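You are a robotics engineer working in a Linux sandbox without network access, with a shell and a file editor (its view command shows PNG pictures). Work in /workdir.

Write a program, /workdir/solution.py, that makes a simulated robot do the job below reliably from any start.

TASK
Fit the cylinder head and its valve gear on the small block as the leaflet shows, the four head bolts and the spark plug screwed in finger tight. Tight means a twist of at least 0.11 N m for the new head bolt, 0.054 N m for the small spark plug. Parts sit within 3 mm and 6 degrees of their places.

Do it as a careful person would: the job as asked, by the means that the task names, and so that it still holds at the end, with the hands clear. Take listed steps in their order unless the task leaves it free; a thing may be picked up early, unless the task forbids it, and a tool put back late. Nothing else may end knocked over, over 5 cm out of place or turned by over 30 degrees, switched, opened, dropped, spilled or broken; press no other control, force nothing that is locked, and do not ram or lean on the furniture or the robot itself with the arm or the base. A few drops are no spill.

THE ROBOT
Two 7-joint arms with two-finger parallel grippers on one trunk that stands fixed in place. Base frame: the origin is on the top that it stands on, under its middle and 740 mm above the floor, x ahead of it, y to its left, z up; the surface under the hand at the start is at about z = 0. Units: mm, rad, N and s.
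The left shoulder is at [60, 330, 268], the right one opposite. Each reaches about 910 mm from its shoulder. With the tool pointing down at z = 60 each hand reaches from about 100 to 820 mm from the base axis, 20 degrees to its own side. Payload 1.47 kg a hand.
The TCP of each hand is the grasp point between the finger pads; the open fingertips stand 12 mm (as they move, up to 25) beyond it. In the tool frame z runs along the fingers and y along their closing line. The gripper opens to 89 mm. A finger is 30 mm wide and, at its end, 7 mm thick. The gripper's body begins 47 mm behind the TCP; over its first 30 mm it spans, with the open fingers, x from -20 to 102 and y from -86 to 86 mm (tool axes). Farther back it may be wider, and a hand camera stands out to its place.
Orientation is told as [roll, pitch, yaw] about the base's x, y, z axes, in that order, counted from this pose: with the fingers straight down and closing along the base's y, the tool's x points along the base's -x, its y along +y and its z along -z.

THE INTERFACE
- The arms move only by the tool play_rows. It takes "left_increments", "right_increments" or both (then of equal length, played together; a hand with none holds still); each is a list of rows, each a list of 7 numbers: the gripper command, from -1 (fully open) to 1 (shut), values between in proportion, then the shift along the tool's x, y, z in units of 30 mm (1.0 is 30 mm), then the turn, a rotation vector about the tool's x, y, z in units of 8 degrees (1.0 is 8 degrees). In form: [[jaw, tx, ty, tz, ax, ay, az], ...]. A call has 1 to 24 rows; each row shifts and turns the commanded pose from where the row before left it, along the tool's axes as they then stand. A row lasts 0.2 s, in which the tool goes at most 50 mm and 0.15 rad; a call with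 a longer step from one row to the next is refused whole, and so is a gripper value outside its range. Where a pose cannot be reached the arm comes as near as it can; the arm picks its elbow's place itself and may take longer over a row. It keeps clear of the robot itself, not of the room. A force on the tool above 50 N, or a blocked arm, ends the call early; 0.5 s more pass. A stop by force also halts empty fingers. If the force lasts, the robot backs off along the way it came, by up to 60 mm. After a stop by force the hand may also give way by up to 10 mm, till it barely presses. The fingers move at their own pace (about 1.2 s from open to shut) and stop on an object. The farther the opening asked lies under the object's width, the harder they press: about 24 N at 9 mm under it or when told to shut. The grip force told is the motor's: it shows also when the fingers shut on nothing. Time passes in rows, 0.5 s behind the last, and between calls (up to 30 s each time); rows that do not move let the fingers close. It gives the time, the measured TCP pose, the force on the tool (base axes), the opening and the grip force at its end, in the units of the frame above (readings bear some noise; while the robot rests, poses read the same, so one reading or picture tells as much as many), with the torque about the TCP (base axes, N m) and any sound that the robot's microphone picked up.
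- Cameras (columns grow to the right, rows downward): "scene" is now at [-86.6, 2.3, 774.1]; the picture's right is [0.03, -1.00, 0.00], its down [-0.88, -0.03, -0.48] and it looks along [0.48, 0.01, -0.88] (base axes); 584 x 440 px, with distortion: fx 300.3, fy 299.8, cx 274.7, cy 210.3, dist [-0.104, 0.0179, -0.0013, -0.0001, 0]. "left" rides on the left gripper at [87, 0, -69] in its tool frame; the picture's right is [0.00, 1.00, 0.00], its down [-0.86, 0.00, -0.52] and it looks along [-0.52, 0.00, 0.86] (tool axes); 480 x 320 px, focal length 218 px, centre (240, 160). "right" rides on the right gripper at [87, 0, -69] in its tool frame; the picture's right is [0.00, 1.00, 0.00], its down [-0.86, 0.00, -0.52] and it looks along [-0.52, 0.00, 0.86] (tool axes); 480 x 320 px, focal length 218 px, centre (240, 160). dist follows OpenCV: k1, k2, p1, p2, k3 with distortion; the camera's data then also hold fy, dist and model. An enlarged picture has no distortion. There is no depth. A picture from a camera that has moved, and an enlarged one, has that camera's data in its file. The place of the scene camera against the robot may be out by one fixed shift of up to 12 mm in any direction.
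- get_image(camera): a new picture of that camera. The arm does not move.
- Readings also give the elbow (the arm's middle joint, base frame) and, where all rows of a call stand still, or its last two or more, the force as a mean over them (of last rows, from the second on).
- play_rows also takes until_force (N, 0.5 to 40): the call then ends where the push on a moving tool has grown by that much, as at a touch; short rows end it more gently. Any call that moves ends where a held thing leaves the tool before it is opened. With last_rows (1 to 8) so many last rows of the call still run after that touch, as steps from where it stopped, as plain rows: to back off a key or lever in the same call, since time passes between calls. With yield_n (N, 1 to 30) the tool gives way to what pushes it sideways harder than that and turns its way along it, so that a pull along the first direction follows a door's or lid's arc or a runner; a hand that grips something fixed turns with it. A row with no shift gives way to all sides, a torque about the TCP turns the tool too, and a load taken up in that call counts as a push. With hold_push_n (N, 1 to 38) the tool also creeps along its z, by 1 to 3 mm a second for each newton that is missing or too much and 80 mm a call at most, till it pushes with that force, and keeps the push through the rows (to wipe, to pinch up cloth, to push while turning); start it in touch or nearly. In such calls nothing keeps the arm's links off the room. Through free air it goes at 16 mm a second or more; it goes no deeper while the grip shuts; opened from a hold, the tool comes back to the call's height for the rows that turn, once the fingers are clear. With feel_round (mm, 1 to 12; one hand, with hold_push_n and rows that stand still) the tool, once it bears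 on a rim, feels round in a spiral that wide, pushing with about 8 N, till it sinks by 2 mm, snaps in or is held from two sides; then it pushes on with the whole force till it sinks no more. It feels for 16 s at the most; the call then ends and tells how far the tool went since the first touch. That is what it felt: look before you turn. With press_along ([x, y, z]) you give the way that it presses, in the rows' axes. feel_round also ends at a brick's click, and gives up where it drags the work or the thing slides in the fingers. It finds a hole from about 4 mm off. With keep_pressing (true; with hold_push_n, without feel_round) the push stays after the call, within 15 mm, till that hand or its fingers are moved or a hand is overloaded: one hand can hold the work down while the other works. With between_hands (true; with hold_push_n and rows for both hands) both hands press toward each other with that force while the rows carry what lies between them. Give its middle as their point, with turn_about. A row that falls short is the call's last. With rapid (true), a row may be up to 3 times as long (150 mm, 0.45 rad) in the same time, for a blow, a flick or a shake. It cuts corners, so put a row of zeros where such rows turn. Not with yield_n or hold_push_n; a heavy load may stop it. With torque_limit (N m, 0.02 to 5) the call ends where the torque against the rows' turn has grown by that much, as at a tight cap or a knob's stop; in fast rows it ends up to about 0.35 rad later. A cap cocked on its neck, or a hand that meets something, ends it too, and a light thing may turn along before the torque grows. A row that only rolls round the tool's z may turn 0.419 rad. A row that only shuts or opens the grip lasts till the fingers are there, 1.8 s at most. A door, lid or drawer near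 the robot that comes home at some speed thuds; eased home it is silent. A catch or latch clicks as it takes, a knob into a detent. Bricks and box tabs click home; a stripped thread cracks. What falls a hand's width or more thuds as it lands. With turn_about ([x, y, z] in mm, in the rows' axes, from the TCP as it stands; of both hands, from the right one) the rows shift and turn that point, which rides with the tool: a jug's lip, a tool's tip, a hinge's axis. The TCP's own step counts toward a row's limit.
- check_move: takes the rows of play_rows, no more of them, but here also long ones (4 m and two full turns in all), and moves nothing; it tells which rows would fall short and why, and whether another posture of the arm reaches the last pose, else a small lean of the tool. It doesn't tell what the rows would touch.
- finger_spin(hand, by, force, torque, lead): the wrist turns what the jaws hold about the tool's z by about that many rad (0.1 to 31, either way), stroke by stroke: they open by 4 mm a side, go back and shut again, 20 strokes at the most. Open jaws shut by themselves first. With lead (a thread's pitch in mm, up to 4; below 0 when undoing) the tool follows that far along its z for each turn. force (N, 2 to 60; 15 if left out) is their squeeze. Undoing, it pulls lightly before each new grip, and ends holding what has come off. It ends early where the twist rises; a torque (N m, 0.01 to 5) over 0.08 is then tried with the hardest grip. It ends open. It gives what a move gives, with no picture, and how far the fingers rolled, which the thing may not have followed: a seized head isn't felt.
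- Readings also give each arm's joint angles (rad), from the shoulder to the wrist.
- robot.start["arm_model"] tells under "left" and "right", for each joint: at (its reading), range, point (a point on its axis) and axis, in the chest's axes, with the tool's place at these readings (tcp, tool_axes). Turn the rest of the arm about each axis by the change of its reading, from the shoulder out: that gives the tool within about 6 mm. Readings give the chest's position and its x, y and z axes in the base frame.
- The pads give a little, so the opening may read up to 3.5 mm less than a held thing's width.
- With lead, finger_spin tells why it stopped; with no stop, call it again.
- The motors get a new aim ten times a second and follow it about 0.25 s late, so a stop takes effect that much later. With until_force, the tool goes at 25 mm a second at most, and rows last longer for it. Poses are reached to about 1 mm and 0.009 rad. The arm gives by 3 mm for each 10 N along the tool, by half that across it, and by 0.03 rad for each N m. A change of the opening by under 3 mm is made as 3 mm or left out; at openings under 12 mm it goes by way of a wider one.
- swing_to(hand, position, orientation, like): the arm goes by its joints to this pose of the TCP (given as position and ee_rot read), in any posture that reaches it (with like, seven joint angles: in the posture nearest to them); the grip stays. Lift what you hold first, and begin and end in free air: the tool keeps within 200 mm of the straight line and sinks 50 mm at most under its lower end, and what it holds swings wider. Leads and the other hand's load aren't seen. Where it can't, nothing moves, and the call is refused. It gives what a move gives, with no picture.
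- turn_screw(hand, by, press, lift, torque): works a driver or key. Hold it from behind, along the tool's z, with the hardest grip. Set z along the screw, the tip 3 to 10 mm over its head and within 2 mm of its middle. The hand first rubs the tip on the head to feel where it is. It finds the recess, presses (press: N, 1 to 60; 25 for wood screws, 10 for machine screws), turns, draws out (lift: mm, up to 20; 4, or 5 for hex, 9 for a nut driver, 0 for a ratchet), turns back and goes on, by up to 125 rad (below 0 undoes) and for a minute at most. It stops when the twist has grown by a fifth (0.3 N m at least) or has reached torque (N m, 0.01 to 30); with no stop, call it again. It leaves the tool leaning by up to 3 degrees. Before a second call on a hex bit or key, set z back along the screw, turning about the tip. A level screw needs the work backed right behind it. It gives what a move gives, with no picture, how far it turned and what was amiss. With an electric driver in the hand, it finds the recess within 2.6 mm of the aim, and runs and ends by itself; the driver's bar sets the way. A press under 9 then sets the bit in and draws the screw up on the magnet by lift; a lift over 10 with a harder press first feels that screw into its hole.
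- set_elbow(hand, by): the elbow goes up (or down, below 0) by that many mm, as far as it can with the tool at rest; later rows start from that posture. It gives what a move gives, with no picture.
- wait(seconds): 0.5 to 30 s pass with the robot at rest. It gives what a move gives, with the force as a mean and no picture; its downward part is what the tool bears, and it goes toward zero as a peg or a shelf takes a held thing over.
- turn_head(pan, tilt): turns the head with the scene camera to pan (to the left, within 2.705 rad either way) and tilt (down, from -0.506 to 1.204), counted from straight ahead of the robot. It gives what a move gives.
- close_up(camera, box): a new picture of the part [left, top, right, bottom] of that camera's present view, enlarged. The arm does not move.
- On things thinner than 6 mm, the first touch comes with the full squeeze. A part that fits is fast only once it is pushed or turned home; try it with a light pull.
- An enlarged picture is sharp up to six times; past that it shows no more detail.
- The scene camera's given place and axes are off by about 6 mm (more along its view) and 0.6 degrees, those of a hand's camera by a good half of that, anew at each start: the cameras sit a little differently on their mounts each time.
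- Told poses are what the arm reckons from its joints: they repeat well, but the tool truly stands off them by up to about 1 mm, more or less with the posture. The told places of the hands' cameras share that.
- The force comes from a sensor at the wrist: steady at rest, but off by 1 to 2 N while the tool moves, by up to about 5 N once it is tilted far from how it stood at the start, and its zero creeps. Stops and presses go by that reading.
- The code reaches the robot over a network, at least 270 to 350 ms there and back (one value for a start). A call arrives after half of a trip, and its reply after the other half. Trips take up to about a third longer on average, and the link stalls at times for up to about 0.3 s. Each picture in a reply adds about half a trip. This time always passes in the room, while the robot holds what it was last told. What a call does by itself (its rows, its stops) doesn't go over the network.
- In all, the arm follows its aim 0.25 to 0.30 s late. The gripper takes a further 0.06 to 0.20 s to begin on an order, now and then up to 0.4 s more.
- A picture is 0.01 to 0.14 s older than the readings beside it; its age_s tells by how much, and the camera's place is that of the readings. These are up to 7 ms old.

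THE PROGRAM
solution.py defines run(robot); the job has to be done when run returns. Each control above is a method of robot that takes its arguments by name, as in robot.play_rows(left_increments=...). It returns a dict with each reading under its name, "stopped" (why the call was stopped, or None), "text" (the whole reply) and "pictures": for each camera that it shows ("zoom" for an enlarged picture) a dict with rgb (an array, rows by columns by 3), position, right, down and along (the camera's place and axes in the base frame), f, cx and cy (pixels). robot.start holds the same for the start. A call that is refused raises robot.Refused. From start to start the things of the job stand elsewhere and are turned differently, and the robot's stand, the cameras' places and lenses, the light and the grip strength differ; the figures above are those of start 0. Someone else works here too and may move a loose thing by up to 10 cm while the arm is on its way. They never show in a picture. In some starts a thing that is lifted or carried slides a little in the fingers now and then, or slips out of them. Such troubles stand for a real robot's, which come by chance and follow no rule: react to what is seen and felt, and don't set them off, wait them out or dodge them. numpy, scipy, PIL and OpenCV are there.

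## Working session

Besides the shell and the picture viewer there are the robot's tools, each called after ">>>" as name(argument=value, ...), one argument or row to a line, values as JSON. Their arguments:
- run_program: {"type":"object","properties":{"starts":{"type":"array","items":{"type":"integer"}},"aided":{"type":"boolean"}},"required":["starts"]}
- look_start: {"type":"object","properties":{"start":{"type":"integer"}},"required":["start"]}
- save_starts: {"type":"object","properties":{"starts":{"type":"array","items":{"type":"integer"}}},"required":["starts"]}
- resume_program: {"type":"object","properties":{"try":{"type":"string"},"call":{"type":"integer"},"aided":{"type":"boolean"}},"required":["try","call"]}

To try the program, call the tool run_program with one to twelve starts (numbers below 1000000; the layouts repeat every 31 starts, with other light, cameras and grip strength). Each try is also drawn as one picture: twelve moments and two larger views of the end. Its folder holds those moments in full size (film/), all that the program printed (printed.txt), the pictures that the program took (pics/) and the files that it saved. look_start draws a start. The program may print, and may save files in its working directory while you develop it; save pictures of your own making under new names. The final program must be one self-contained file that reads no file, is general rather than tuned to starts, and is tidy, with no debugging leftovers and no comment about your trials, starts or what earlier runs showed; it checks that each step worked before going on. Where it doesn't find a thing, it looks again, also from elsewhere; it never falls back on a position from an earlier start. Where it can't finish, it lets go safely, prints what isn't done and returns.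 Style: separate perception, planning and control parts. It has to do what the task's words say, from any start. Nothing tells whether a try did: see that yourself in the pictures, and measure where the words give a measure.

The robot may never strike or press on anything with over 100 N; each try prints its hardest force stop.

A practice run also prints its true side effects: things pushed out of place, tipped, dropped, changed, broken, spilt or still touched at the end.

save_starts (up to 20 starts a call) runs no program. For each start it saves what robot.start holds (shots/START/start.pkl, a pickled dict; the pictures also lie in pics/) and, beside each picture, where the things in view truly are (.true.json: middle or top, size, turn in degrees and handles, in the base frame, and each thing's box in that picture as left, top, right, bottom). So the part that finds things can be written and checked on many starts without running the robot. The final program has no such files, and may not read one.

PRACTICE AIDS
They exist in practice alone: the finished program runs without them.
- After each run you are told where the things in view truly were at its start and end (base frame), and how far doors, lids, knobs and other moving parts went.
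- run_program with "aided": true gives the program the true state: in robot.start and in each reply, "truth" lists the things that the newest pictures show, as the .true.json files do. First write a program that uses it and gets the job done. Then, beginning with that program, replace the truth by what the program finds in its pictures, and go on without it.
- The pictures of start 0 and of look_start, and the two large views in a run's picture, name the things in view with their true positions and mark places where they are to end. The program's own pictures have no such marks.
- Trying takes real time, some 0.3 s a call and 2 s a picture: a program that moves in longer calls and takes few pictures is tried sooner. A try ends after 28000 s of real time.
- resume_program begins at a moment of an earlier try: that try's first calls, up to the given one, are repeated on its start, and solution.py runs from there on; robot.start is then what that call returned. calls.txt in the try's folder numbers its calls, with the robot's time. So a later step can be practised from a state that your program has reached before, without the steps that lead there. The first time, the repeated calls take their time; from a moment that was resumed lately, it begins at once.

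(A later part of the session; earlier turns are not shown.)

View /workdir/pics/m.png

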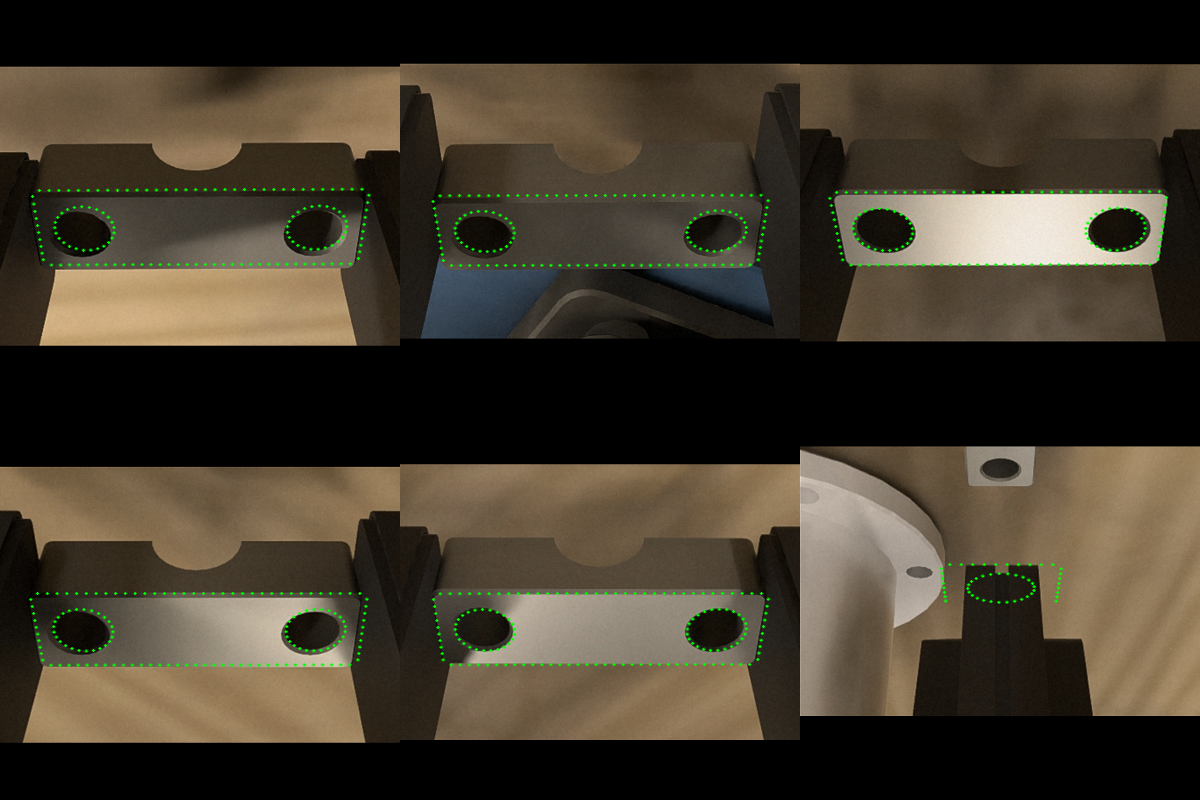

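```bash
cd /workdir; wc -l src/*.py; cat src/a_geometry.py src/b0_robot.py src/b1_kit.py
```

```text
  105 src/a_geometry.py
   29 src/b0_robot.py
  262 src/b1_kit.py
  123 src/c1_view.py
  169 src/c2_fit.py
  123 src/c3_search.py
  150 src/c4_scene.py
  286 src/d1_plan.py
  109 src/d2_routes.py
  349 src/e_control.py
  382 src/f_job.py
 2087 total
"""Fits the cylinder head and its valve gear on the block.

The file has five parts: geometry, the kit, perception, planning, control, and the job that ties
them together. Lengths are in mm and angles in degrees unless a name says otherwise.
"""
from collections import Counter
from contextlib import suppress
from copy import copy
from dataclasses import dataclass, replace
from functools import lru_cache
from heapq import heappop, heappush
from itertools import islice, product

import cv2
import numpy as np
from scipy import ndimage
from scipy.optimize import least_squares
from scipy.spatial.transform import Rotation


# ----------------------------------------------------------------------------------------------
# Geometry
# ----------------------------------------------------------------------------------------------

X, Y, Z = np.eye(3)
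TOOL_DOWN = np.diag([-1.0, 1.0, -1.0])


def rotation(axis, angle):
    return Rotation.from_rotvec(np.radians(angle) * np.asarray(axis, float)).as_matrix()


def heading(angle):
    return np.array([np.cos(np.radians(angle)), np.sin(np.radians(angle)), 0.0])


def bearing(vector):
    return float(np.degrees(np.arctan2(vector[1], vector[0])))


def wrap(angle, period=360.0):
    return (angle + period / 2) % period - period / 2


def unit(vectors):
    return vectors / np.maximum(np.linalg.norm(vectors, axis=-1, keepdims=True), 1e-9)


def apart(a, b):
    """Level distance between two points."""
    return float(np.hypot(a[0] - b[0], a[1] - b[1]))


def off_segment(point, a, b):
    """Level distance from a point to the stretch between two others."""
    along = (b - a)[:2]
    return apart(point, a[:2] + along * np.clip((point - a)[:2] @ along / max(along @ along, 1e-9), 0, 1))


class Pose:
    """A rigid placement: origin p and axes R (columns)."""

    def __init__(self, p=(0, 0, 0), R=None):
        self.p = np.array(p, float)
        self.R = np.eye(3) if R is None else np.array(R, float)

    @classmethod
    def level(cls, p, yaw=0.0):
        return cls(p, rotation(Z, yaw))

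    @classmethod
    def tool(cls, p, yaw):
        """A tool that points straight down."""
        return cls(p, rotation(Z, yaw) @ TOOL_DOWN)

    def __call__(self, points):
        return np.asarray(points, float) @ self.R.T + self.p

    def __matmul__(self, other):
        return Pose(self(other.p), self.R @ other.R)

    def inverse(self):
        return Pose(-self.R.T @ self.p, self.R.T)

    def shifted(self, by):
        return Pose(self.p + by, self.R)

    def turned(self, axis, angle, about=None):
        about, turn = self.p if about is None else about, rotation(axis, angle)
        return Pose(about + turn @ (self.p - about), turn @ self.R)

    def turn_to(self, other):
        """Rotation vector in degrees, in the outer axes, that takes these axes to the other's."""
        return np.degrees(Rotation.from_matrix(other.R @ self.R.T).as_rotvec())

    @property
    def tilt(self):
        """Angle between the own z and the vertical line."""
        return float(np.degrees(np.arccos(min(1.0, abs(self.R[2, 2])))))

    @property
    def yaw(self):
        """Yaw of a part, or of a tool, once its lean is taken out."""
        R = self.R @ TOOL_DOWN if self.R[2, 2] < 0 else self.R
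        return bearing([R[0, 0] + R[1, 1], R[1, 0] - R[0, 1]])


# ----------------------------------------------------------------------------------------------
# What is known beforehand: the robot and the kit
# ----------------------------------------------------------------------------------------------

SIDE_SIGN = {'left': 1, 'right': -1}
SHOULDER = {side: np.array([60.0, 330.0 * sign, 0.0]) for side, sign in SIDE_SIGN.items()}
OTHER_SIDE = {'left': 'right', 'right': 'left'}
MAST = np.zeros(3)
ROBOT_FEET = [(MAST, 50.0)] + [(shoulder, 63.0) for shoulder in SHOULDER.values()]
FULL_OPENING = 88.7
HALF_FINGER = 15.0
HAND_FOCAL = 218.0
HAND_CAMERA = Pose((87, 0, -69), np.transpose([[0, 1, 0], [-0.856, 0, -0.517], [-0.517, 0, 0.856]]))


def fingertip(width):
    """How far the fingertips stand beyond the TCP at this opening; the fingers swing on 55 mm links."""
    return float(np.sqrt(55 ** 2 - (width / 2 - 8.9) ** 2) - 30.04)


def plain_yaw(side, place):
    """The tool's yaw with the wrist in the middle of its range: the camera is on the side away from the shoulder."""
    return bearing(place - SHOULDER[side]) + 180


def wrist_twist(side, tool):
    return wrap(tool.yaw - plain_yaw(side, tool.p))


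def line(a, b):
    """Rows of (point, tangent) along a straight edge."""
    a, b = np.array(a, float), np.array(b, float)
    count = max(3, int(np.linalg.norm(b - a) / 1.6))
    shares = (np.arange(count)[:, None] + 0.5) / count
    return np.stack([a + shares * (b - a), np.tile(unit(b - a), (count, 1))], 1)


def ring(centre, radius, axis=Z):
    angles = np.linspace(0, 2 * np.pi, int(np.clip(5 * radius, 24, 64)), endpoint=False)[:, None]
    outward = np.cos(angles) * np.cross(axis, Y) + np.sin(angles) * Y
    return np.stack([centre + radius * outward, np.cross(axis, outward)], 1)


def border(x, y, z, corner=0.5):
    """The sides of a level rectangle that spans these ranges, without its rounded corners."""
    return np.vstack([line((x[0] + corner, at, z), (x[1] - corner, at, z)) for at in y]
                     + [line((at, y[0] + corner, z), (at, y[1] - corner, z)) for at in x])


def hexagon(z, radius):
    """A level hexagon with corners on the y axis."""
    corners = [radius * heading(angle) + z * Z for angle in range(30, 391, 60)]
    return np.vstack([line(a, b) for a, b in zip(corners, corners[1:])])


class Box:
    SKIN = 0.35

    def __init__(self, x, y, z):
        self.low, self.high = np.transpose([x, y, z]).astype(float)
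        self.corners = np.array([(a, b, c) for a in x for b in y for c in z], float)

    def _excess(self, points):
        return np.maximum(self.low - points, points - self.high)

    def distance(self, points):
        """The mm from each point to the surface; below 0 inside."""
        excess = self._excess(points)
        return np.linalg.norm(np.maximum(excess, 0), axis=-1) + np.minimum(excess.max(-1), 0)

    def surface(self, pitch):
        steps = [np.linspace(a, b, int(np.ceil((b - a) / pitch)) + 1) for a, b in zip(self.low, self.high)]
        points = np.stack(np.meshgrid(*steps), -1).reshape(-1, 3)
        return points[Box._excess(self, points).max(1) > -1e-6]

    def span(self, starts, ways):
        """Where rays enter and leave what lies under the skin."""
        meets = (np.array([[self.low + self.SKIN], [self.high - self.SKIN]]) - starts) / (ways + 1e-9)
        return meets.min(0).max(1), meets.max(0).min(1)

    def outline(self, eye):
        return []


class Rod(Box):
    """A cylinder along an axis, between two stations on it. A `plain` one has a smooth wall."""

    def __init__(self, radius, first, last, axis=Z, centre=(0, 0, 0), plain=True):
        self.radius, self.axis, self.plain = radius, axis, plain
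        self.ends = np.array([centre + first * axis, centre + last * axis], float)
        super().__init__(*(self.ends + radius * np.outer([-1, 1], 1 - axis)).T)
        self.corners = np.vstack([ring(end, radius, axis)[::2, 0] for end in self.ends])

    def _excess(self, points):
        radial = np.linalg.norm((points - self.ends[0]) * (1 - self.axis), axis=-1) - self.radius
        return np.stack([radial, super()._excess(points) @ self.axis], -1)

    def span(self, starts, ways):
        enters, leaves = super().span(starts, ways)
        starts, ways = (starts - self.ends[0]) * (1 - self.axis), ways * (1 - self.axis)
        a, b = (ways ** 2).sum(1) + 1e-9, (starts * ways).sum(1)
        root = np.sqrt(np.maximum(b ** 2 - a * ((starts ** 2).sum(1) - (self.radius - self.SKIN) ** 2), 0))
        return np.maximum(enters, (-b - root) / a), np.minimum(leaves, (-b + root) / a)

    def outline(self, eye):
        """The two lines along which the wall turns away from an eye."""
        across = np.cross(self.axis, unit(eye - self.ends.mean(0)))
        if not self.plain or np.linalg.norm(across) < 0.2:
            return []
        return [line(*(self.ends + side * self.radius * unit(across))) for side in (-1, 1)]


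def lobe(ends, angle, heel=8.8, reach=8.4, nose=4.5):
    """The solids and the edges of a cam lobe on the x axis, its nose so many degrees from z."""
    out, sine = rotation(X, angle) @ Z, (heel - nose) / reach
    flanks = [sine * out + side * np.sqrt(1 - sine ** 2) * np.cross(X, out) for side in (-1, 1)]
    edges = []
    for centre in np.outer(ends, X):
        back, front = ring(centre, heel, X), ring(centre + reach * out, nose, X)
        edges += [back[back[:, 0] @ out < sine * heel], front[front[:, 0] @ out > reach + sine * nose]]
        edges += [line(centre + heel * flank, centre + reach * out + nose * flank) for flank in flanks]
    middle = Rod((heel + nose) / 2, *ends, X, reach / 2 * out, plain=False)
    return [Rod(heel, *ends, X), middle, Rod(nose, *ends, X, reach * out)], edges


@dataclass(eq=False)
class Kind:
    """A kind of part in its own frame, in which z is up when the part is fitted."""
    name: str
    count: int
    material: str
    solids: list                    # its bulk, the piece that it is first known by ahead of the others
    edges: list                     # its sharp edges
    period: float = 0.0             # the turn about z that leaves it alike; 0 for any
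    stand: float = 0.0              # the height of the rack that it is laid out on
    laid_out: tuple = (Pose(),)     # its usual poses over the bench
    fallen: tuple = ()              # the other poses that it can come to rest in

    def __post_init__(self):
        self.edges = np.vstack(self.edges)
        self.corners = np.vstack([solid.corners for solid in self.solids])
        self.middle = (self.corners.min(0) + self.corners.max(0)) / 2
        self.radius = float(np.linalg.norm(self.corners - self.middle, axis=1).max())


def lying(radius, length, slope=0.0):
    """The pose of a round part on its side, with its lower end this far above the bench."""
    return Pose((0, length / 2, radius), rotation(X, 90 - slope))


DECK = 80.0
BOLT_HOLES = [(-38, 20), (38, -20), (38, 20), (-38, -20)]
DOWEL_HOLES = [(-45, 35), (24, -35)]
BORES = [(-14, 0), (14, 0)]
PLUG_HOLE = (0, -27)
TOWER_TOPS = [(x, y) for x in ((-46.75, -29.25), (29.25, 46.75)) for y in ((-28, -8), (8, 28))]
SHAFT_STEPS = [(8, -45, -25.2), (6.5, -23.1, -16.2), (6.5, -5.8, 11.7), (6.5, 22.2, 29.1), (8, 31.3, 51.1)]
COLLARS = [(-49, -45), (-25.2, -23.1), (29.1, 31.3), (51.1, 55)]
LOBE_ANGLES = {(-16.2, -5.8): -48, (11.7, 22.2): 48}
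PLATE = Box((-98, 98), (-64, 64), (0, 8))
LETTERING = Box((-24, 24), (-64, -47), (0, 24))

BLOCK = Kind(
    'block', 1, 'plate',
    [PLATE, Box((-62, 62), (-47, 47), (8, DECK))]
    + [Rod(9, 8, 16, centre=(x, y, 0), plain=False) for x in (-85, 85) for y in (-50, 50)],
    [border((-59, 59), (-44, 44), DECK, 6), ring((0, 0, DECK), 26)]
    + [ring((*at, DECK), 5.1) for at in BOLT_HOLES] + [ring((*at, DECK), 5.5) for at in DOWEL_HOLES],
    period=360)
DOWEL = Kind('dowel', 2, 'steel', [Rod(5, 0, 24)], [ring(24 * Z, 3.9), ring(Z, 5)], fallen=(lying(5, 24),))
GASKET = Kind(
    'gasket', 1, 'orange', [Box((-59, 59), (-44, 44), (0, 2))],
    [border((-59, 59), (-44, 44), 2, 6), ring(2 * Z, 26)]
    + [ring((*at, 2), 5.1) for at in BOLT_HOLES] + [ring((*at, 2), 6) for at in DOWEL_HOLES],
    period=360, stand=6, laid_out=(Pose(14 * Z),), fallen=(Pose(),))
HEAD = Kind(
    'head', 1, 'steel',
    [Box((-59, 59), (-44, 44), (0, 20)), Box((-30, 30), (-15, 15), (19, 31))]
    + [Box(x, y, (19, 46)) for x, y in TOWER_TOPS] + [Box(x, (-9, 9), (19, 37)) for x, _ in TOWER_TOPS[::2]],
    [border((-59, 59), (-44, 44), 20, 6), ring((*PLUG_HOLE, 20), 5.4)]
    + [ring((*at, 20), 6) for at in DOWEL_HOLES] + [ring((*at, 31), 11.9) for at in BORES]
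    + [ring((*at, 46), 5.1) for at in BOLT_HOLES] + [border(x, y, 46) for x, y in TOWER_TOPS],
    period=360)
SPRING = Kind('spring', 2, 'blue', [Rod(8.5, 1, 21)], [ring(21 * Z, 8.5), ring(21 * Z, 6), ring(Z, 8.5)],
              fallen=(lying(8.5, 22),))
TAPPET = Kind('tappet', 2, 'steel', [Rod(11, 0, 16.5)], [ring(16.5 * Z, 10.4)])
CAMSHAFT = Kind(
    'camshaft', 1, 'steel',
    [Rod(*step, X) for step in SHAFT_STEPS] + [Rod(9.7, *ends, X, plain=False) for ends in COLLARS]
    + [Rod(8.8, *ends, X, plain=False) for ends in LOBE_ANGLES] + [Rod(22.6, -55, -49, X, plain=False)],
    [ring(x * X, 22.6, X) for x in (-55, -49)] + [ring(x * X, 9.7, X) for x in np.ravel(COLLARS)[1:]]
    + [ring(x * X, 8.8, X) for ends in LOBE_ANGLES for x in ends],
    period=360, stand=16, laid_out=(Pose(16.6 * Z, rotation(Y, 7.0)), Pose(26 * Z)))
LOBES = [Kind('lobe', 1, 'steel', *lobe(ends, angle)) for ends, angle in LOBE_ANGLES.items()]
CAP = Kind('cap', 2, 'steel', [Box((-8.75, 8.75), (-28, 28), (0, 14))],
           [border((-8.75, 8.75), (-28, 28), 14), ring((0, -20, 14), 5.1), ring((0, 20, 14), 5.1)], period=180)
WASHER = Kind('washer', 4, 'brass', [Rod(9, 0, 3, plain=False)], [ring(3 * Z, 9), ring(3 * Z, 5)],
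              stand=10, laid_out=(Pose(14.3 * Z),), fallen=(Pose(),))
BOLT = Kind('bolt', 4, 'steel', [Rod(7, 75, 85, plain=False), Rod(9, 73, 75, plain=False), Rod(4, 0, 73)],
            [hexagon(85, 8.05), ring(74 * Z, 9), ring(0 * Z, 3.6)],
            period=60, stand=42, laid_out=(Pose(6 * Z),), fallen=(lying(4, 85, 3.9),))
PLUG = Kind(
    'plug', 1, 'steel',
    [Rod(5.5, 48, 64), Rod(6, 32, 48), Rod(3, 64, 74), Rod(8, 24, 32, plain=False), Rod(7.3, 12, 24), Rod(4.5, 0, 12)],
    [ring(74 * Z, 2.5), ring(64 * Z, 5.3), ring(0 * Z, 4.2)],
    stand=18, laid_out=(Pose(6 * Z),), fallen=(lying(7.5, 74),))
WIDE_KINDS = (HEAD, GASKET, CAMSHAFT, CAP)
LOOSE_KINDS = (*WIDE_KINDS, TAPPET, SPRING, WASHER, BOLT, PLUG, DOWEL)


@dataclass(eq=False)
class Part:
    kind: Kind
    pose: Pose

    @property
    def middle(self):
        return self.pose(self.kind.middle)

    @property
    def corners(self):
        return self.pose(self.kind.corners)

    @property
    def period(self):
        """The turn about the vertical that leaves it alike; 0 for any."""
        return 360 if self.pose.tilt > 30 else self.kind.period

    @property
    def on_stand(self):
        usual = self.kind.laid_out[-1].p[2]
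        return self.kind.stand > 0 and self.pose.R[2, 2] > 0.9 and abs(self.pose.p[2] - usual) < 4

    @property
    def on_side(self):
        return self.kind is not CAMSHAFT and self.pose.tilt > 30

    @property
    def on_block(self):
        return self.middle[2] > DECK - 15

    def outline(self, eye):
        """Points and tangents of its edges and round walls for an eye, leaving out what is sunk in its rack."""
        own_eye = self.pose.inverse()(eye)
        rows = np.vstack([self.kind.edges] + [row for solid in self.kind.solids for row in solid.outline(own_eye)])
        points, tangents = self.pose(rows[:, 0]), rows[:, 1] @ self.pose.R.T
        above = (points[:, 2] > self.kind.stand) | (not self.on_stand)
        return points[above], tangents[above]

    def hides(self, points, eye):
        inverse = self.pose.inverse()
        starts = inverse(points)
        spans = [solid.span(starts, unit(inverse(eye) - starts)) for solid in self.kind.solids]
        return np.any([leaves > np.maximum(enters, 0) for enters, leaves in spans], 0)

    def distance(self, points):
        own = self.pose.inverse()(points)
        return np.min([solid.distance(own) for solid in self.kind.solids], 0)

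    def overlaps(self, other):
        core = (self.corners + self.middle) / 2
        return min(self.distance(other.middle), other.distance(self.middle), other.distance(core).min() + 2) < 2

    def moved(self, by):
        return Part(self.kind, by @ self.pose)


@lru_cache(maxsize=None)
def fingers(width):
    """The fingers and their links at this opening, in the tool's frame."""
    tip, half = fingertip(width), width / 2
    pieces = [(HALF_FINGER, half, half + 7, tip - 9, tip), (HALF_FINGER, half, half + 13.5, tip - 45, tip - 8),
              (17, half, half + 28, tip - 56, tip - 44), (17, half, half + 39, tip - 62, tip - 53),
              (20, 0, half + 48, -77, tip - 61)]
    solids = [Box((-x, x), sorted((sign * a, sign * b)), z) for x, a, b, *z in pieces for sign in (-1, 1)]
    return Kind('fingers', 1, '', solids, [np.zeros((0, 2, 3))])


HAND_BODY = [Box((-37, 37), (-50, 50), (-130, -65)), Box((-55, -33), (-30, 30), (-125, -80)),
             Box((37, 106), (-24, 24), (-100, -60))]
HAND_CORNERS = np.vstack([solid.surface(30) for solid in fingers(40).solids + HAND_BODY])


@lru_cache(maxsize=None)
def hand_points(width):
    """Points all over the hand at this opening, in the tool's frame."""
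    solids = fingers(width).solids
    groups = (solids[:4], 5), (solids[4:], 12), (HAND_BODY, 20)
    return np.vstack([solid.surface(pitch) for group, pitch in groups for solid in group])
```

```bash
cd /workdir; cat src/c1_view.py src/c2_fit.py
```

```text
# ----------------------------------------------------------------------------------------------
# Perception: pictures
# ----------------------------------------------------------------------------------------------

@dataclass
class Camera:
    """What is learnt about a hand's camera on this run."""
    mount: Pose = Pose()        # its true place, counted from its told place
    wood: np.ndarray = None     # the bench's hue as it sees it


class View:
    """An enlarged picture with its pinhole camera, and the hand that may hide some of it."""

    def __init__(self, picture, camera, hand):
        self.rgb, self.f = picture['rgb'], picture['f']
        self.centre = np.array([picture['cx'], picture['cy']]) - 0.5
        self.told = Pose(picture['position'], np.transpose([picture[k] for k in ('right', 'down', 'along')]))
        self.camera, self.hand = camera, hand
        self._fields = {}

    @property
    def eye(self):
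        return self.told @ self.camera.mount

    def project(self, points):
        eye = self.eye
        q = (np.asarray(points, float) - eye.p) @ eye.R
        return self.centre + self.f * q[..., :2] / np.maximum(q[..., 2:], 1.0)

    def scale(self, point):
        """Pixels per mm at a point."""
        eye = self.eye
        return self.f / max(1.0, float((point - eye.p) @ eye.R[:, 2]))

    def inside(self, pixels, margin=2.0):
        height, width = self.rgb.shape[:2]
        return ((pixels >= margin) & (pixels <= [width - 1 - margin, height - 1 - margin])).all(-1)

    def shows(self, point, radius=0.0):
        """Whether the ball round a point lies in the picture; with a radius below 0, whether it touches it."""
        return bool(self.inside(self.project(point), radius * self.scale(point)))

    def sample(self, image, pixels):
        pixels = np.asarray(pixels, np.float32)
        return cv2.remap(image, pixels[..., 0], pixels[..., 1], cv2.INTER_LINEAR, borderMode=cv2.BORDER_REPLICATE)

    def smooth(self, blur):
        return cv2.GaussianBlur(self.rgb.astype(np.float32), (0, 0), blur)

    def colours(self):
        """Logarithmic brightness, and the hue as red against blue and as red and blue against green."""
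        red, green, blue = cv2.split(np.log(self.smooth(1.2) + 6))
        return (red + green + blue) / 3, cv2.merge([red - blue, (red + blue) / 2 - green])

    def material(self, name):
        """The pixels that have a material's colour."""
        if name not in self._fields:
            light, hue = self.colours()
            warm, purple = cv2.split(hue - self.camera.wood.astype(np.float32))
            bench = (np.hypot(warm / 0.17, purple / 0.03) < 1) & (light > 3.4)
            rack = (warm > -0.08) & (warm < 0.45) & (purple > 0.025)
            plate = (warm < -0.48) & (light > 3)
            self._fields.update(
                {'any': np.ones_like(bench), 'not bare': ~(bench | plate)}, ground=bench | rack | plate, plate=plate,
                steel=(warm < -0.15) & (warm > -0.56) & (purple > 0),
                blue=(warm < -0.7) & (purple > 0.09),
                orange=warm > 0.25,
                brass=(purple < -0.06) & (warm > -0.25) & (light > 4.5))
        return self._fields[name]

    def edge_field(self, blur):
        """Per pixel the doubled direction of the colour's slope, of length near 1 on a clear edge."""
        blur = max(1.0, round(2 * blur) / 2)
        if blur not in self._fields:
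            image = self.smooth(blur)
            gx, gy = cv2.Sobel(image, -1, 1, 0, scale=blur / 8), cv2.Sobel(image, -1, 0, 1, scale=blur / 8)
            xx, yy, xy = (gx * gx).sum(2), (gy * gy).sum(2), (gx * gy).sum(2)
            weight = xx + yy + (0.035 * (image.mean(2) + 25)) ** 2
            self._fields[blur] = cv2.merge([(xx - yy) / weight, 2 * xy / weight]).astype(np.float16)
        return self._fields[blur].astype(np.float32)


def bench_hue(views):
    """The commonest hue of the well lit pixels."""
    hues = np.vstack([hue[::4, ::4][light[::4, ::4] > 3.8] for light, hue in (view.colours() for view in views)])
    common = np.median(hues, 0)
    for radius in (0.2, 0.1, 0.08):
        common = np.median(hues[np.linalg.norm(hues - common, axis=1) < radius], 0)
    return common


class Grid:
    """Square cells over a rectangle of the bench; arrays on it are indexed [y, x]."""

    def __init__(self, low, high, pitch):
        self.low, self.pitch = np.array(low[:2], float), pitch
        self.shape = tuple(int(count) for count in np.ceil((np.array(high[:2]) - self.low) / pitch)[::-1])

    def cells(self, points):
        return (np.asarray(points)[..., :2] - self.low) / self.pitch

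    def place(self, cells):
        return self.low + self.pitch * np.asarray(cells, float)

    def read(self, array, points):
        column, row = np.moveaxis(np.clip(self.cells(points).round().astype(int), 0, np.array(self.shape[::-1]) - 1), -1, 0)
        return array[row, column]

    def fill(self, array, points, value):
        """Paints the convex hull of the points."""
        hull = cv2.convexHull((16 * self.cells(points)).round().astype(np.int32))
        return cv2.fillConvexPoly(array, hull, float(value), shift=4)

    def flatten(self, view, image, z):
        """An image of a view as it lies on the plane at height z; 0 where the view does not reach."""
        eye = view.eye
        lens = np.array([[view.f, 0, view.centre[0]], [0, view.f, view.centre[1]], [0, 0, 1]])
        plane = np.transpose([self.pitch * X, self.pitch * Y, [*self.low, z] - eye.p])
        return cv2.warpPerspective(image.astype(np.float32), lens @ eye.R.T @ plane, self.shape[::-1],
                                   flags=cv2.INTER_LINEAR | cv2.WARP_INVERSE_MAP)


# ----------------------------------------------------------------------------------------------
# Perception: fitting a part's model to the edges in pictures
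# ----------------------------------------------------------------------------------------------

def visible_edges(part, view, others):
    """The part's edge points that the view shows, with their pixels and their normals in the picture.

    Last comes the number of points that a wider picture from the same place would show.
    """
    eye = view.eye.p
    points, tangents = part.outline(eye)
    for other in (part, view.hand, *others):
        aside = np.linalg.norm(np.cross(other.middle - eye, unit(part.middle - eye)))
        if aside < other.kind.radius + part.kind.radius:
            clear = ~other.hides(points, eye)
            points, tangents = points[clear], tangents[clear]
    pixels = view.project(points)
    seen = view.inside(pixels)
    along = unit(view.project(points[seen] + 0.1 * tangents[seen]) - pixels[seen])
    return points[seen], pixels[seen], along @ [[0, 1], [-1, 0]], len(points)


def share_in_sight(part, view, others):
    """How much of what a part shows to the camera is in the picture and not behind other things."""
    points, _ = part.outline(view.eye.p)
    return len(visible_edges(part, view, others)[0]) / max(1, np.count_nonzero(~part.hides(points, view.eye.p)))


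def agreement(part, views, others=(), shifts=np.zeros((1, 3)), blur=0.4):
    """For each shift of the part, how well the pictures' edges run along the model's: about 0 to 1.

    The ends of a part on its side count as much as its flanks, or any straight edge would pass for it.
    """
    total, count, least = np.zeros(len(shifts)), 0, 12
    for view in views:
        points, pixels, normals, unhidden = visible_edges(part, view, others)
        if len(points):
            doubled = np.stack([normals[:, 0] ** 2 - normals[:, 1] ** 2, 2 * normals[:, 0] * normals[:, 1]], 1)
            if part.on_side:
                common = doubled.mean(0)
                doubled = (doubled - common) / max(0.3, 1 - common @ common)
            found = view.sample(view.edge_field(blur * view.scale(part.middle)), view.project(points + shifts[:, None]))
            total, count, least = total + (found * doubled).sum((1, 2)), count + len(points), max(least, 0.8 * unhidden)
    return total / max(count, least)


def align(part, views, others, reach, turns=(0,)):
    """The best of the level shifts within reach and of these turns, with its agreement."""
    pitch = max(0.7, reach / 12)
    steps = pitch * np.arange(-int(reach / pitch), int(reach / pitch) + 1)
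    shifts = np.array([[x, y, 0] for x in steps for y in steps if np.hypot(x, y) <= reach])
    results = []
    for turn in turns:
        turned = part.pose.turned(Z, turn, part.middle)
        scores = agreement(Part(part.kind, turned), views, others, shifts, 0.8 * pitch)
        results.append((scores.max(), Part(part.kind, turned.shifted(shifts[scores.argmax()]))))
    return max(results, key=lambda result: result[0])


@dataclass
class Matches:
    """Model points, in the part's own frame, and the edges found for them in one view."""
    view: View
    points: np.ndarray
    pixels: np.ndarray
    normals: np.ndarray
    weights: np.ndarray

    def misses(self, pose):
        """By how many mm each model point misses its edge, weighted."""
        return ((self.view.project(pose(self.points)) - self.pixels) * self.normals).sum(1) * self.weights


def match_edges(part, view, others, reach):
    """Looks across each visible model edge, as far as `reach`, for the clearest step in colour."""
    points, pixels, normals, _ = visible_edges(part, view, others)
    if not len(points):
        return None
    scale = view.scale(part.middle)
    span = max(2.5, reach * scale)
    offsets = np.linspace(-span, span, 21)
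    pitch = offsets[1] - offsets[0]
    profiles = view.sample(view.smooth(max(0.8, span / 6)), pixels[:, None] + offsets[:, None] * normals[:, None])
    slopes = np.linalg.norm(np.gradient(profiles, axis=1), axis=2) / (profiles.mean((1, 2)) + 25)[:, None]
    rows, best = np.arange(len(points)), (slopes * (1 - 0.6 * (offsets / span) ** 2)).argmax(1).clip(1, 19)
    before, peak, after = (slopes[rows, best + step] for step in (-1, 0, 1))
    between = np.clip((after - before) / np.maximum(2 * (2 * peak - before - after), 1e-6), -1, 1)
    found = pixels + (offsets[best] + between * pitch)[:, None] * normals
    strength = peak / pitch * max(1.0, span / 6)
    weights = strength / np.hypot(strength, 0.04) * (peak >= 0.97 * np.maximum(before, after)) * view.inside(found)
    return Matches(view, part.pose.inverse()(points), found, normals, weights / scale)


def moved(pose, about, freedoms, amounts):
    """The pose after so many steps of each freedom; a freedom is a shift and a turn about a point."""
    twist = np.asarray(amounts) @ freedoms
    return pose.turned(twist[3:], 1, about).shifted(twist[:3])


def freedoms_of(shifts=(), turns=()):
    """Ways to move, each as long as the move that is to be expected along it."""
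    return np.array([[*shift, 0, 0, 0] for shift in shifts] + [[0, 0, 0, *turn] for turn in turns], float)


def refine(part, views, others, freedoms, reaches=(1.6, 1.0, 0.6), about=None):
    """Moves the part along its freedoms until its edges lie on those in the views."""
    start, about, amounts = part.pose, part.middle if about is None else about, np.zeros(len(freedoms))
    for reach in reaches:
        matches = [found for found in (match_edges(part, view, others, reach) for view in views) if found]

        def misses(trial):
            pose = moved(start, about, freedoms, trial)
            return np.concatenate([found.misses(pose) for found in matches] + [0.3 * trial])

        amounts = least_squares(misses, amounts, loss='cauchy', f_scale=reach / 4, max_nfev=12).x
        part = Part(part.kind, moved(start, about, freedoms, amounts))
    return part


def best_views(views, part, count=3):
    """The views of a part from the few places that look down on it most steeply."""
    showing = [view for view in views if view.inside(view.project(part.outline(view.eye.p)[0])).mean() > 0.1]
    slants = [round(1 - unit(view.eye.p - part.middle)[2], 3) for view in showing]
    return [view for view, slant in zip(showing, slants) if slant in sorted(set(slants))[:count]]


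def locate(part, views, others=(), reach=6.0, turn=6.0, height_play=0.0, tip_play=0.0):
    """Finds a part near where it is thought to be. Gives the agreement and the part as found."""
    half = np.ptp(part.corners[:, :2], axis=0).max() / 2
    count = int(np.ceil(turn / np.degrees(1.8 / half))) if part.period else 0
    _, part = align(part, views, others, reach, turn / max(count, 1) * np.arange(-count, count + 1))
    turns = [6 * Z, tip_play * np.cross(Z, part.pose.R[:, 0])] if part.period else []
    freedoms = freedoms_of([3 * X, 3 * Y, height_play * Z], turns)
    part = refine(part, views, others, freedoms, ((4, 3) if height_play > 8 else ()) + (1.6, 1.0, 0.6))
    return float(agreement(part, views, others)[0]), part


def follow_slide(part, views, pivot, closing):
    """A held part as the views show it: between the pads it may have sunk, or swung about the closing line."""
    lever = np.linalg.norm(np.cross(part.corners - pivot, closing), axis=1).max()
    sinkings, results = np.outer(np.arange(-1, 12), -Z), []
    for swing in np.linspace(-24, 24, 2 * int(lever / 4) + 5):
        swung = part.pose.turned(closing, swing, pivot)
        scores = agreement(Part(part.kind, swung), views, (), sinkings, 0.8)
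        results.append((scores.max() - abs(swing) / 300, Part(part.kind, swung.shifted(sinkings[scores.argmax()]))))
    freedoms = freedoms_of([Z, 0.5 * np.cross(Z, closing), 0.3 * closing], [60 / lever * closing])
    still, slid = (refine(start, views, (), freedoms, (1.0, 0.6), pivot)
                   for start in (part, max(results, key=lambda result: result[0])[1]))
    clearly = agreement(slid, views)[0] > max(0.3, agreement(still, views)[0] + 0.17)
    return slid if clearly and np.linalg.norm(slid.corners - part.corners, axis=1).max() > 2.5 else part


def read_roll(shaft, views, others):
    """The camshaft's pose, rolled about its axis to where the views show its lobes."""
    rolls = np.arange(-180, 180, 2.5)
    scores = np.zeros(len(rolls))
    for view in views:
        seen = refine(shaft, [view], others, freedoms_of([X, Y]))
        for index, roll in enumerate(rolls):
            for kind in LOBES:
                scores[index] += agreement(Part(kind, seen.pose @ Pose(R=rotation(X, roll))), [view], [seen, *others], blur=0.25)[0]
    return shaft.pose @ Pose(R=rotation(X, rolls[ndimage.gaussian_filter1d(scores, 1.5, mode='wrap').argmax()]))


def roll_of(pose):
    """By how much a level shaft's lobes are turned from pointing up."""
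    return bearing([pose.R[2, 2], pose.R[2, 1]])
```

```bash
cd /workdir; cat src/c3_search.py src/c4_scene.py
```

```text
# ----------------------------------------------------------------------------------------------
# Perception: searching the bench
# ----------------------------------------------------------------------------------------------

BENCH = Grid((-40, -800), (760, 800), 2.0)


def blanked(view, parts):
    """1 where a view shows neither the hand nor these parts, else 0. Things may stand on the block's plate."""
    free = np.ones(view.rgb.shape[:2], np.uint8)
    for part in (view.hand, *parts):
        if view.shows(part.middle, -part.kind.radius):
            for solid in part.kind.solids:
                if solid is not PLATE:
                    pixels = view.project(part.pose(solid.corners))
                    cv2.fillConvexPoly(free, cv2.convexHull(pixels.round().astype(np.int32)), 0)
    return cv2.erode(free, np.ones((5, 5)))


def material_map(views, material, z, known=()):
    """The share of the views that see a material at each cell of the plane at height z."""
    sums = np.zeros((*BENCH.shape, 2), np.float32)
    for view in views:
        free = blanked(view, known)
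        sums += BENCH.flatten(view, cv2.merge([free, free * view.material(material)]), z)
    return sums[..., 1] / np.maximum(sums[..., 0], 0.5)


def signed_distance(mask):
    """For each cell of the bench the mm to the mask; below 0 inside it."""
    outside, inside = (cv2.distanceTransform(side.astype(np.uint8), cv2.DIST_L2, 5) for side in (~mask, mask))
    return BENCH.pitch * np.clip(outside - inside, -500, 500)


def find_clutter(views):
    """Where the bench ends, or bears something wider than any part: the leaflet, a bottle, the robot."""
    labels, _ = ndimage.label(material_map(views, 'ground', 0) > 0.2)
    taken = labels != 1 + np.bincount(labels.ravel())[1:].argmax()
    core = (signed_distance(taken) < -54) | (signed_distance(labels == 0) < -30) & (material_map(views, 'any', 0) < 0.5)
    clutter = (taken & (signed_distance(core) < 80)).astype(np.uint8)
    for centre, radius in ROBOT_FEET:
        BENCH.fill(clutter, ring(centre, radius)[:, 0], 1)
    return clutter > 0


def likely_places(part, views, known, clutter, count):
    """The part, shifted and turned to where a patch of its colour has its size and shape."""
    solids = [part.pose(solid.corners) for solid in part.kind.solids]
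    corners = np.vstack(solids)[:, :2]
    share = material_map(views, part.kind.material, solids[0][:, 2].max(), known)
    half = BENCH.pitch * np.ceil(np.hypot(*corners.T).max() / BENCH.pitch + 4)
    stamp = Grid([-half] * 2, [half + BENCH.pitch / 2] * 2, BENCH.pitch)
    rim_weight = 2.5 if part.kind.radius < 50 else 1.2
    yaws, scores = np.arange(0, max(part.period, 1), 10), []
    for yaw in yaws:
        inner = np.zeros(stamp.shape, np.float32)
        for points in solids:
            stamp.fill(inner, points @ rotation(Z, yaw).T, 1)
        rim = cv2.dilate(inner, np.ones((7, 7))) - inner
        scores.append(cv2.filter2D(share ** 2, -1, inner / inner.sum() - rim_weight * rim / rim.sum()))
    tie_break = np.linspace(0, 1e-6, share.size).reshape(share.shape)
    best, best_yaw = np.max(scores, 0) + tie_break, yaws[np.argmax(scores, 0)]
    window = 2 * int(np.ptp(corners, axis=0).min() / 2 / BENCH.pitch + 1) + 1
    peaks = (best == ndimage.maximum_filter(best, window)) & (best > 0.02) & (signed_distance(clutter) > 4)
    rows, columns = np.nonzero(peaks)
    order = np.argsort(-best[rows, columns])[:count]
    return [Part(part.kind, Pose.level([*BENCH.place((column, row)), 0], best_yaw[row, column]) @ part.pose)
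            for row, column in zip(rows[order], columns[order])]


def resting(part, known):
    """The part, lifted onto the block's plate where it would else be sunk in it."""
    corners = part.corners
    for block in (other for other in known if other.kind is BLOCK):
        own = block.pose.inverse()(corners)
        sunk = (PLATE.distance(own * [1, 1, 0] + Z) < -0.5) & (own[:, 2] < PLATE.high[2])
        feet = own[:, 2] < own[:, 2].min() + 2
        if sunk[feet].mean() > 0.6:
            return part.moved(Pose((PLATE.high[2] - own[:, 2].min()) * Z))
        if sunk.any():
            return part.moved(Pose((PLATE.high[2] - own[sunk, 2].min()) / 2 * Z))
    return part


def search(kind, poses, views, known, clutter, height_play=0.0):
    """The parts of a kind that the views show, apart from those known, each with its agreement, the best first."""
    results = []
    for pose in poses:
        for guess in likely_places(Part(kind, pose), views, known, clutter, kind.count + int(2 + 80 / kind.radius)):
            guess = resting(guess, known)
            near = best_views(views, guess)
            for flip in ((0, 180) if guess.period == 360 else (0,)) if near else ():
                part = Part(kind, guess.pose.turned(Z, flip, guess.middle))
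                turn = 30 if guess.period == 60 else 8
                score, part = locate(part, near, known, 5 + kind.radius / 10, turn, height_play)
                results.append((score * min(1, 1.5 * sum(share_in_sight(part, view, known) for view in near)), part))
    found = []
    for score, part in sorted(results, key=lambda result: -result[0]):
        if not any(part.overlaps(other) for other in [*known, *(better for _, better in found)]):
            found.append((score, part))
    return found


def calibrate(camera, views, block):
    """Learns the camera's mount from views of the bare deck. Gives the block as this camera then sees it."""
    sightings = [(view, *locate(block, [view], reach=12, turn=2, height_play=12)) for view in views]
    matches = [match_edges(seen, view, (), 0.6) for view, score, seen in sightings if score > 0.7]
    spread = np.array([4, 4, 7, 0.4, 0.4, 0.4, 10, 10, 3])

    def block_pose(values):
        return Pose.level([block.pose.p[0] + values[6], block.pose.p[1] + values[7], 0], block.pose.yaw + values[8])

    def misses(values):
        camera.mount = Pose(values[:3], rotation(values[3:6], 1))
        return np.concatenate([found.misses(block_pose(values)) for found in matches] + [values / spread])

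    values = least_squares(misses, np.zeros(9), loss='soft_l1', f_scale=0.5).x
    if len(matches) >= 3 and np.median(np.abs(misses(values))) < 0.5:
        return Part(BLOCK, block_pose(values))
    camera.mount = Pose()
    return None


# ----------------------------------------------------------------------------------------------
# Perception: what stands where
# ----------------------------------------------------------------------------------------------

LEVELS = np.array([6, 10, 18, 30, 44, 70, 100, 130, 165, 200, 240, 280])
CONVINCING = {CAMSHAFT: 0.25, PLUG: 0.42, DOWEL: 0.45}


def convincing(kind):
    """The least agreement at which a part is taken to be there."""
    return CONVINCING.get(kind, 0.5)


class Scene:
    """The parts as last seen, and the height of whatever else stands on the bench."""

    def __init__(self):
        self.block, self.loose, self.fitted = None, [], []
        self.lost = []          # parts that slipped away, or were not where they seemed to be
        self.clutter = np.zeros(BENCH.shape, bool)
        self.relief = np.full((*BENCH.shape, len(LEVELS)), 500, np.float32)     # the mm to what reaches each level

    @property
    def parts(self):
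        return [self.block, *self.fitted, *self.loose] if self.block else []

    def besides(self, *parts):
        return [other for other in self.parts if other not in parts]

    def loose_ones(self, kind):
        return [part for part in self.loose if part.kind is kind]

    def fitted_ones(self, kind):
        return [part for part in self.besides(*self.loose) if part.kind is kind]

    def fitted_at(self, kind, place):
        return next((part for part in self.fitted_ones(kind) if apart(part.pose.p, place) < 10), None)

    def bare_washers(self):
        """The fitted washers that no bolt holds yet."""
        return [washer for washer in self.fitted_ones(WASHER) if not self.fitted_at(BOLT, washer.pose.p)]

    def loosen(self, part):
        self.fitted.remove(part)
        self.loose.append(part)

    def lose(self, part):
        if part in self.loose:
            self.loose.remove(part)
        self.lost.append(part)

    def missing(self, kind):
        return kind.count - len(self.loose_ones(kind)) - len(self.fitted_ones(kind))

    def supposing(self, part, instead):
        """The scene as it would be with one loose part in the place of another."""
        scene = copy(self)
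        scene.loose = [part if other is instead else other for other in self.loose]
        return scene

    def see_block_at(self, pose):
        """Each arm has its own reckoning of the block; what is fitted on it goes along."""
        was = self.block.pose
        for part in (self.block, *self.fitted):
            part.pose = part.pose.turned(Z, pose.yaw - was.yaw, was.p).shifted(pose.p - was.p)

    def find_block(self, views):
        self.clutter = find_clutter(views)
        cameras = {id(view.camera): view.camera for view in views}.values()
        results = [result for camera in cameras for result in search(
            BLOCK, BLOCK.laid_out, [view for view in views if view.camera is camera], [], self.clutter, height_play=12)]
        score, block = max(results, key=lambda result: result[0], default=(0, None))
        if score > 0.6:
            self.block = Part(BLOCK, Pose.level(block.pose.p * [1, 1, 0], block.pose.yaw))

    def take_stock(self, views):
        """Brings the scene up to date with views of the whole bench."""
        self.clutter = find_clutter(views)
        for part in list(self.loose):
            near = best_views(views, part)
            if near and locate(part, near, self.besides(part))[0] < 0.8 * convincing(part.kind):
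                self.lose(part)
        for kind in LOOSE_KINDS:
            self.find_missing(kind, views)
        self.map_heights(views)

    def find_missing(self, kind, views):
        """Looks for the parts of a kind that are not known, but not where one was twice sought in vain."""
        if self.missing(kind) > 0:
            gone = [part.middle for part in self.lost if part.kind is kind]
            poses = kind.laid_out + (kind.fallen if gone else ())
            found = [part for score, part in search(kind, poses, views, self.parts, self.clutter)
                     if score > convincing(kind) and not self._is_lettering(part)
                     and sum(apart(part.middle, place) < 4 for place in gone) < 2]
            self.loose += found[:self.missing(kind)]
            self._line_up_washers()

    def _is_lettering(self, part):
        """The white letters on the block's plate look much like a small steel part."""
        return part.kind.material == 'steel' and LETTERING.distance(self.block.pose.inverse()(part.middle)) < 0

    def _line_up_washers(self):
        """Washers on their rail get their x axis along it."""
        washers = [part for part in self.loose + self.lost if part.kind is WASHER and part.on_stand]
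        places = np.array([part.pose.p for part in washers])
        if washers and np.ptp(places, axis=0).max() > 20:
            along = np.linalg.svd(places - places.mean(0))[2][0]
            for part in washers:
                part.pose = Pose.level(part.pose.p, bearing(along))

    def map_heights(self, views):
        """Racks get the height that goes with their parts; wider things reach up as far as no view sees through."""
        stuff = ndimage.binary_opening(material_map(views, 'not bare', 3, self.parts) > 0.7, np.ones((5, 5)))
        stuff = ndimage.binary_closing(stuff, np.ones((7, 7)))
        heights = 30.0 * stuff
        places = BENCH.place(np.moveaxis(np.indices(BENCH.shape)[::-1], 0, -1))
        nearest = np.full(BENCH.shape, 30.0)
        for part in (part for part in self.loose if part.on_stand and part.kind is not CAMSHAFT):
            beyond = np.linalg.norm(places - part.middle[:2], axis=-1) - part.kind.radius / 3
            heights[stuff & (beyond < nearest)] = part.kind.stand
            BENCH.fill(heights, part.corners, part.kind.stand)
            nearest = np.minimum(nearest, beyond)
        foreign = stuff & (material_map(views, 'ground', 3) < 0.3)
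        tall = self.clutter | foreign & (signed_distance(signed_distance(foreign) < -16) < 24)
        for below, level in zip(LEVELS[3:], LEVELS[4:]):
            heights[tall] = level
            tall &= material_map(views, 'ground', level) < 0.2
        self.relief = np.dstack([signed_distance(heights > below) for below in (0, *LEVELS[:-1])])

    def clearances(self, points, besides=()):
        """For the bench with what stands on it, and for each part nearby, the mm from each point; below 0 inside."""
        aside, above = BENCH.read(self.relief, points), points[:, 2:] - LEVELS
        outside = np.hypot(np.maximum(aside, 0), np.maximum(above, 0))
        yield np.minimum(points[:, 2] + 1.0, np.where(outside > 0, outside, np.maximum(aside, above)).min(1))
        for part in self.besides(*besides):
            near = ((points - part.middle) ** 2).sum(1) < (part.kind.radius + 30) ** 2
            if near.any():
                room = np.full(len(points), 30.0)
                room[near] = part.distance(points[near])
                yield room

    def clearance(self, points):
        """The mm from the nearest of the points to the nearest thing."""
        return min(room.min() for room in self.clearances(points))

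    def open_ground(self, places):
        """For each place on the bench the mm to the nearest thing that stands on it."""
        return np.min([BENCH.read(self.relief, places)[:, 0]] + [part.distance(places) for part in self.parts], 0)
```

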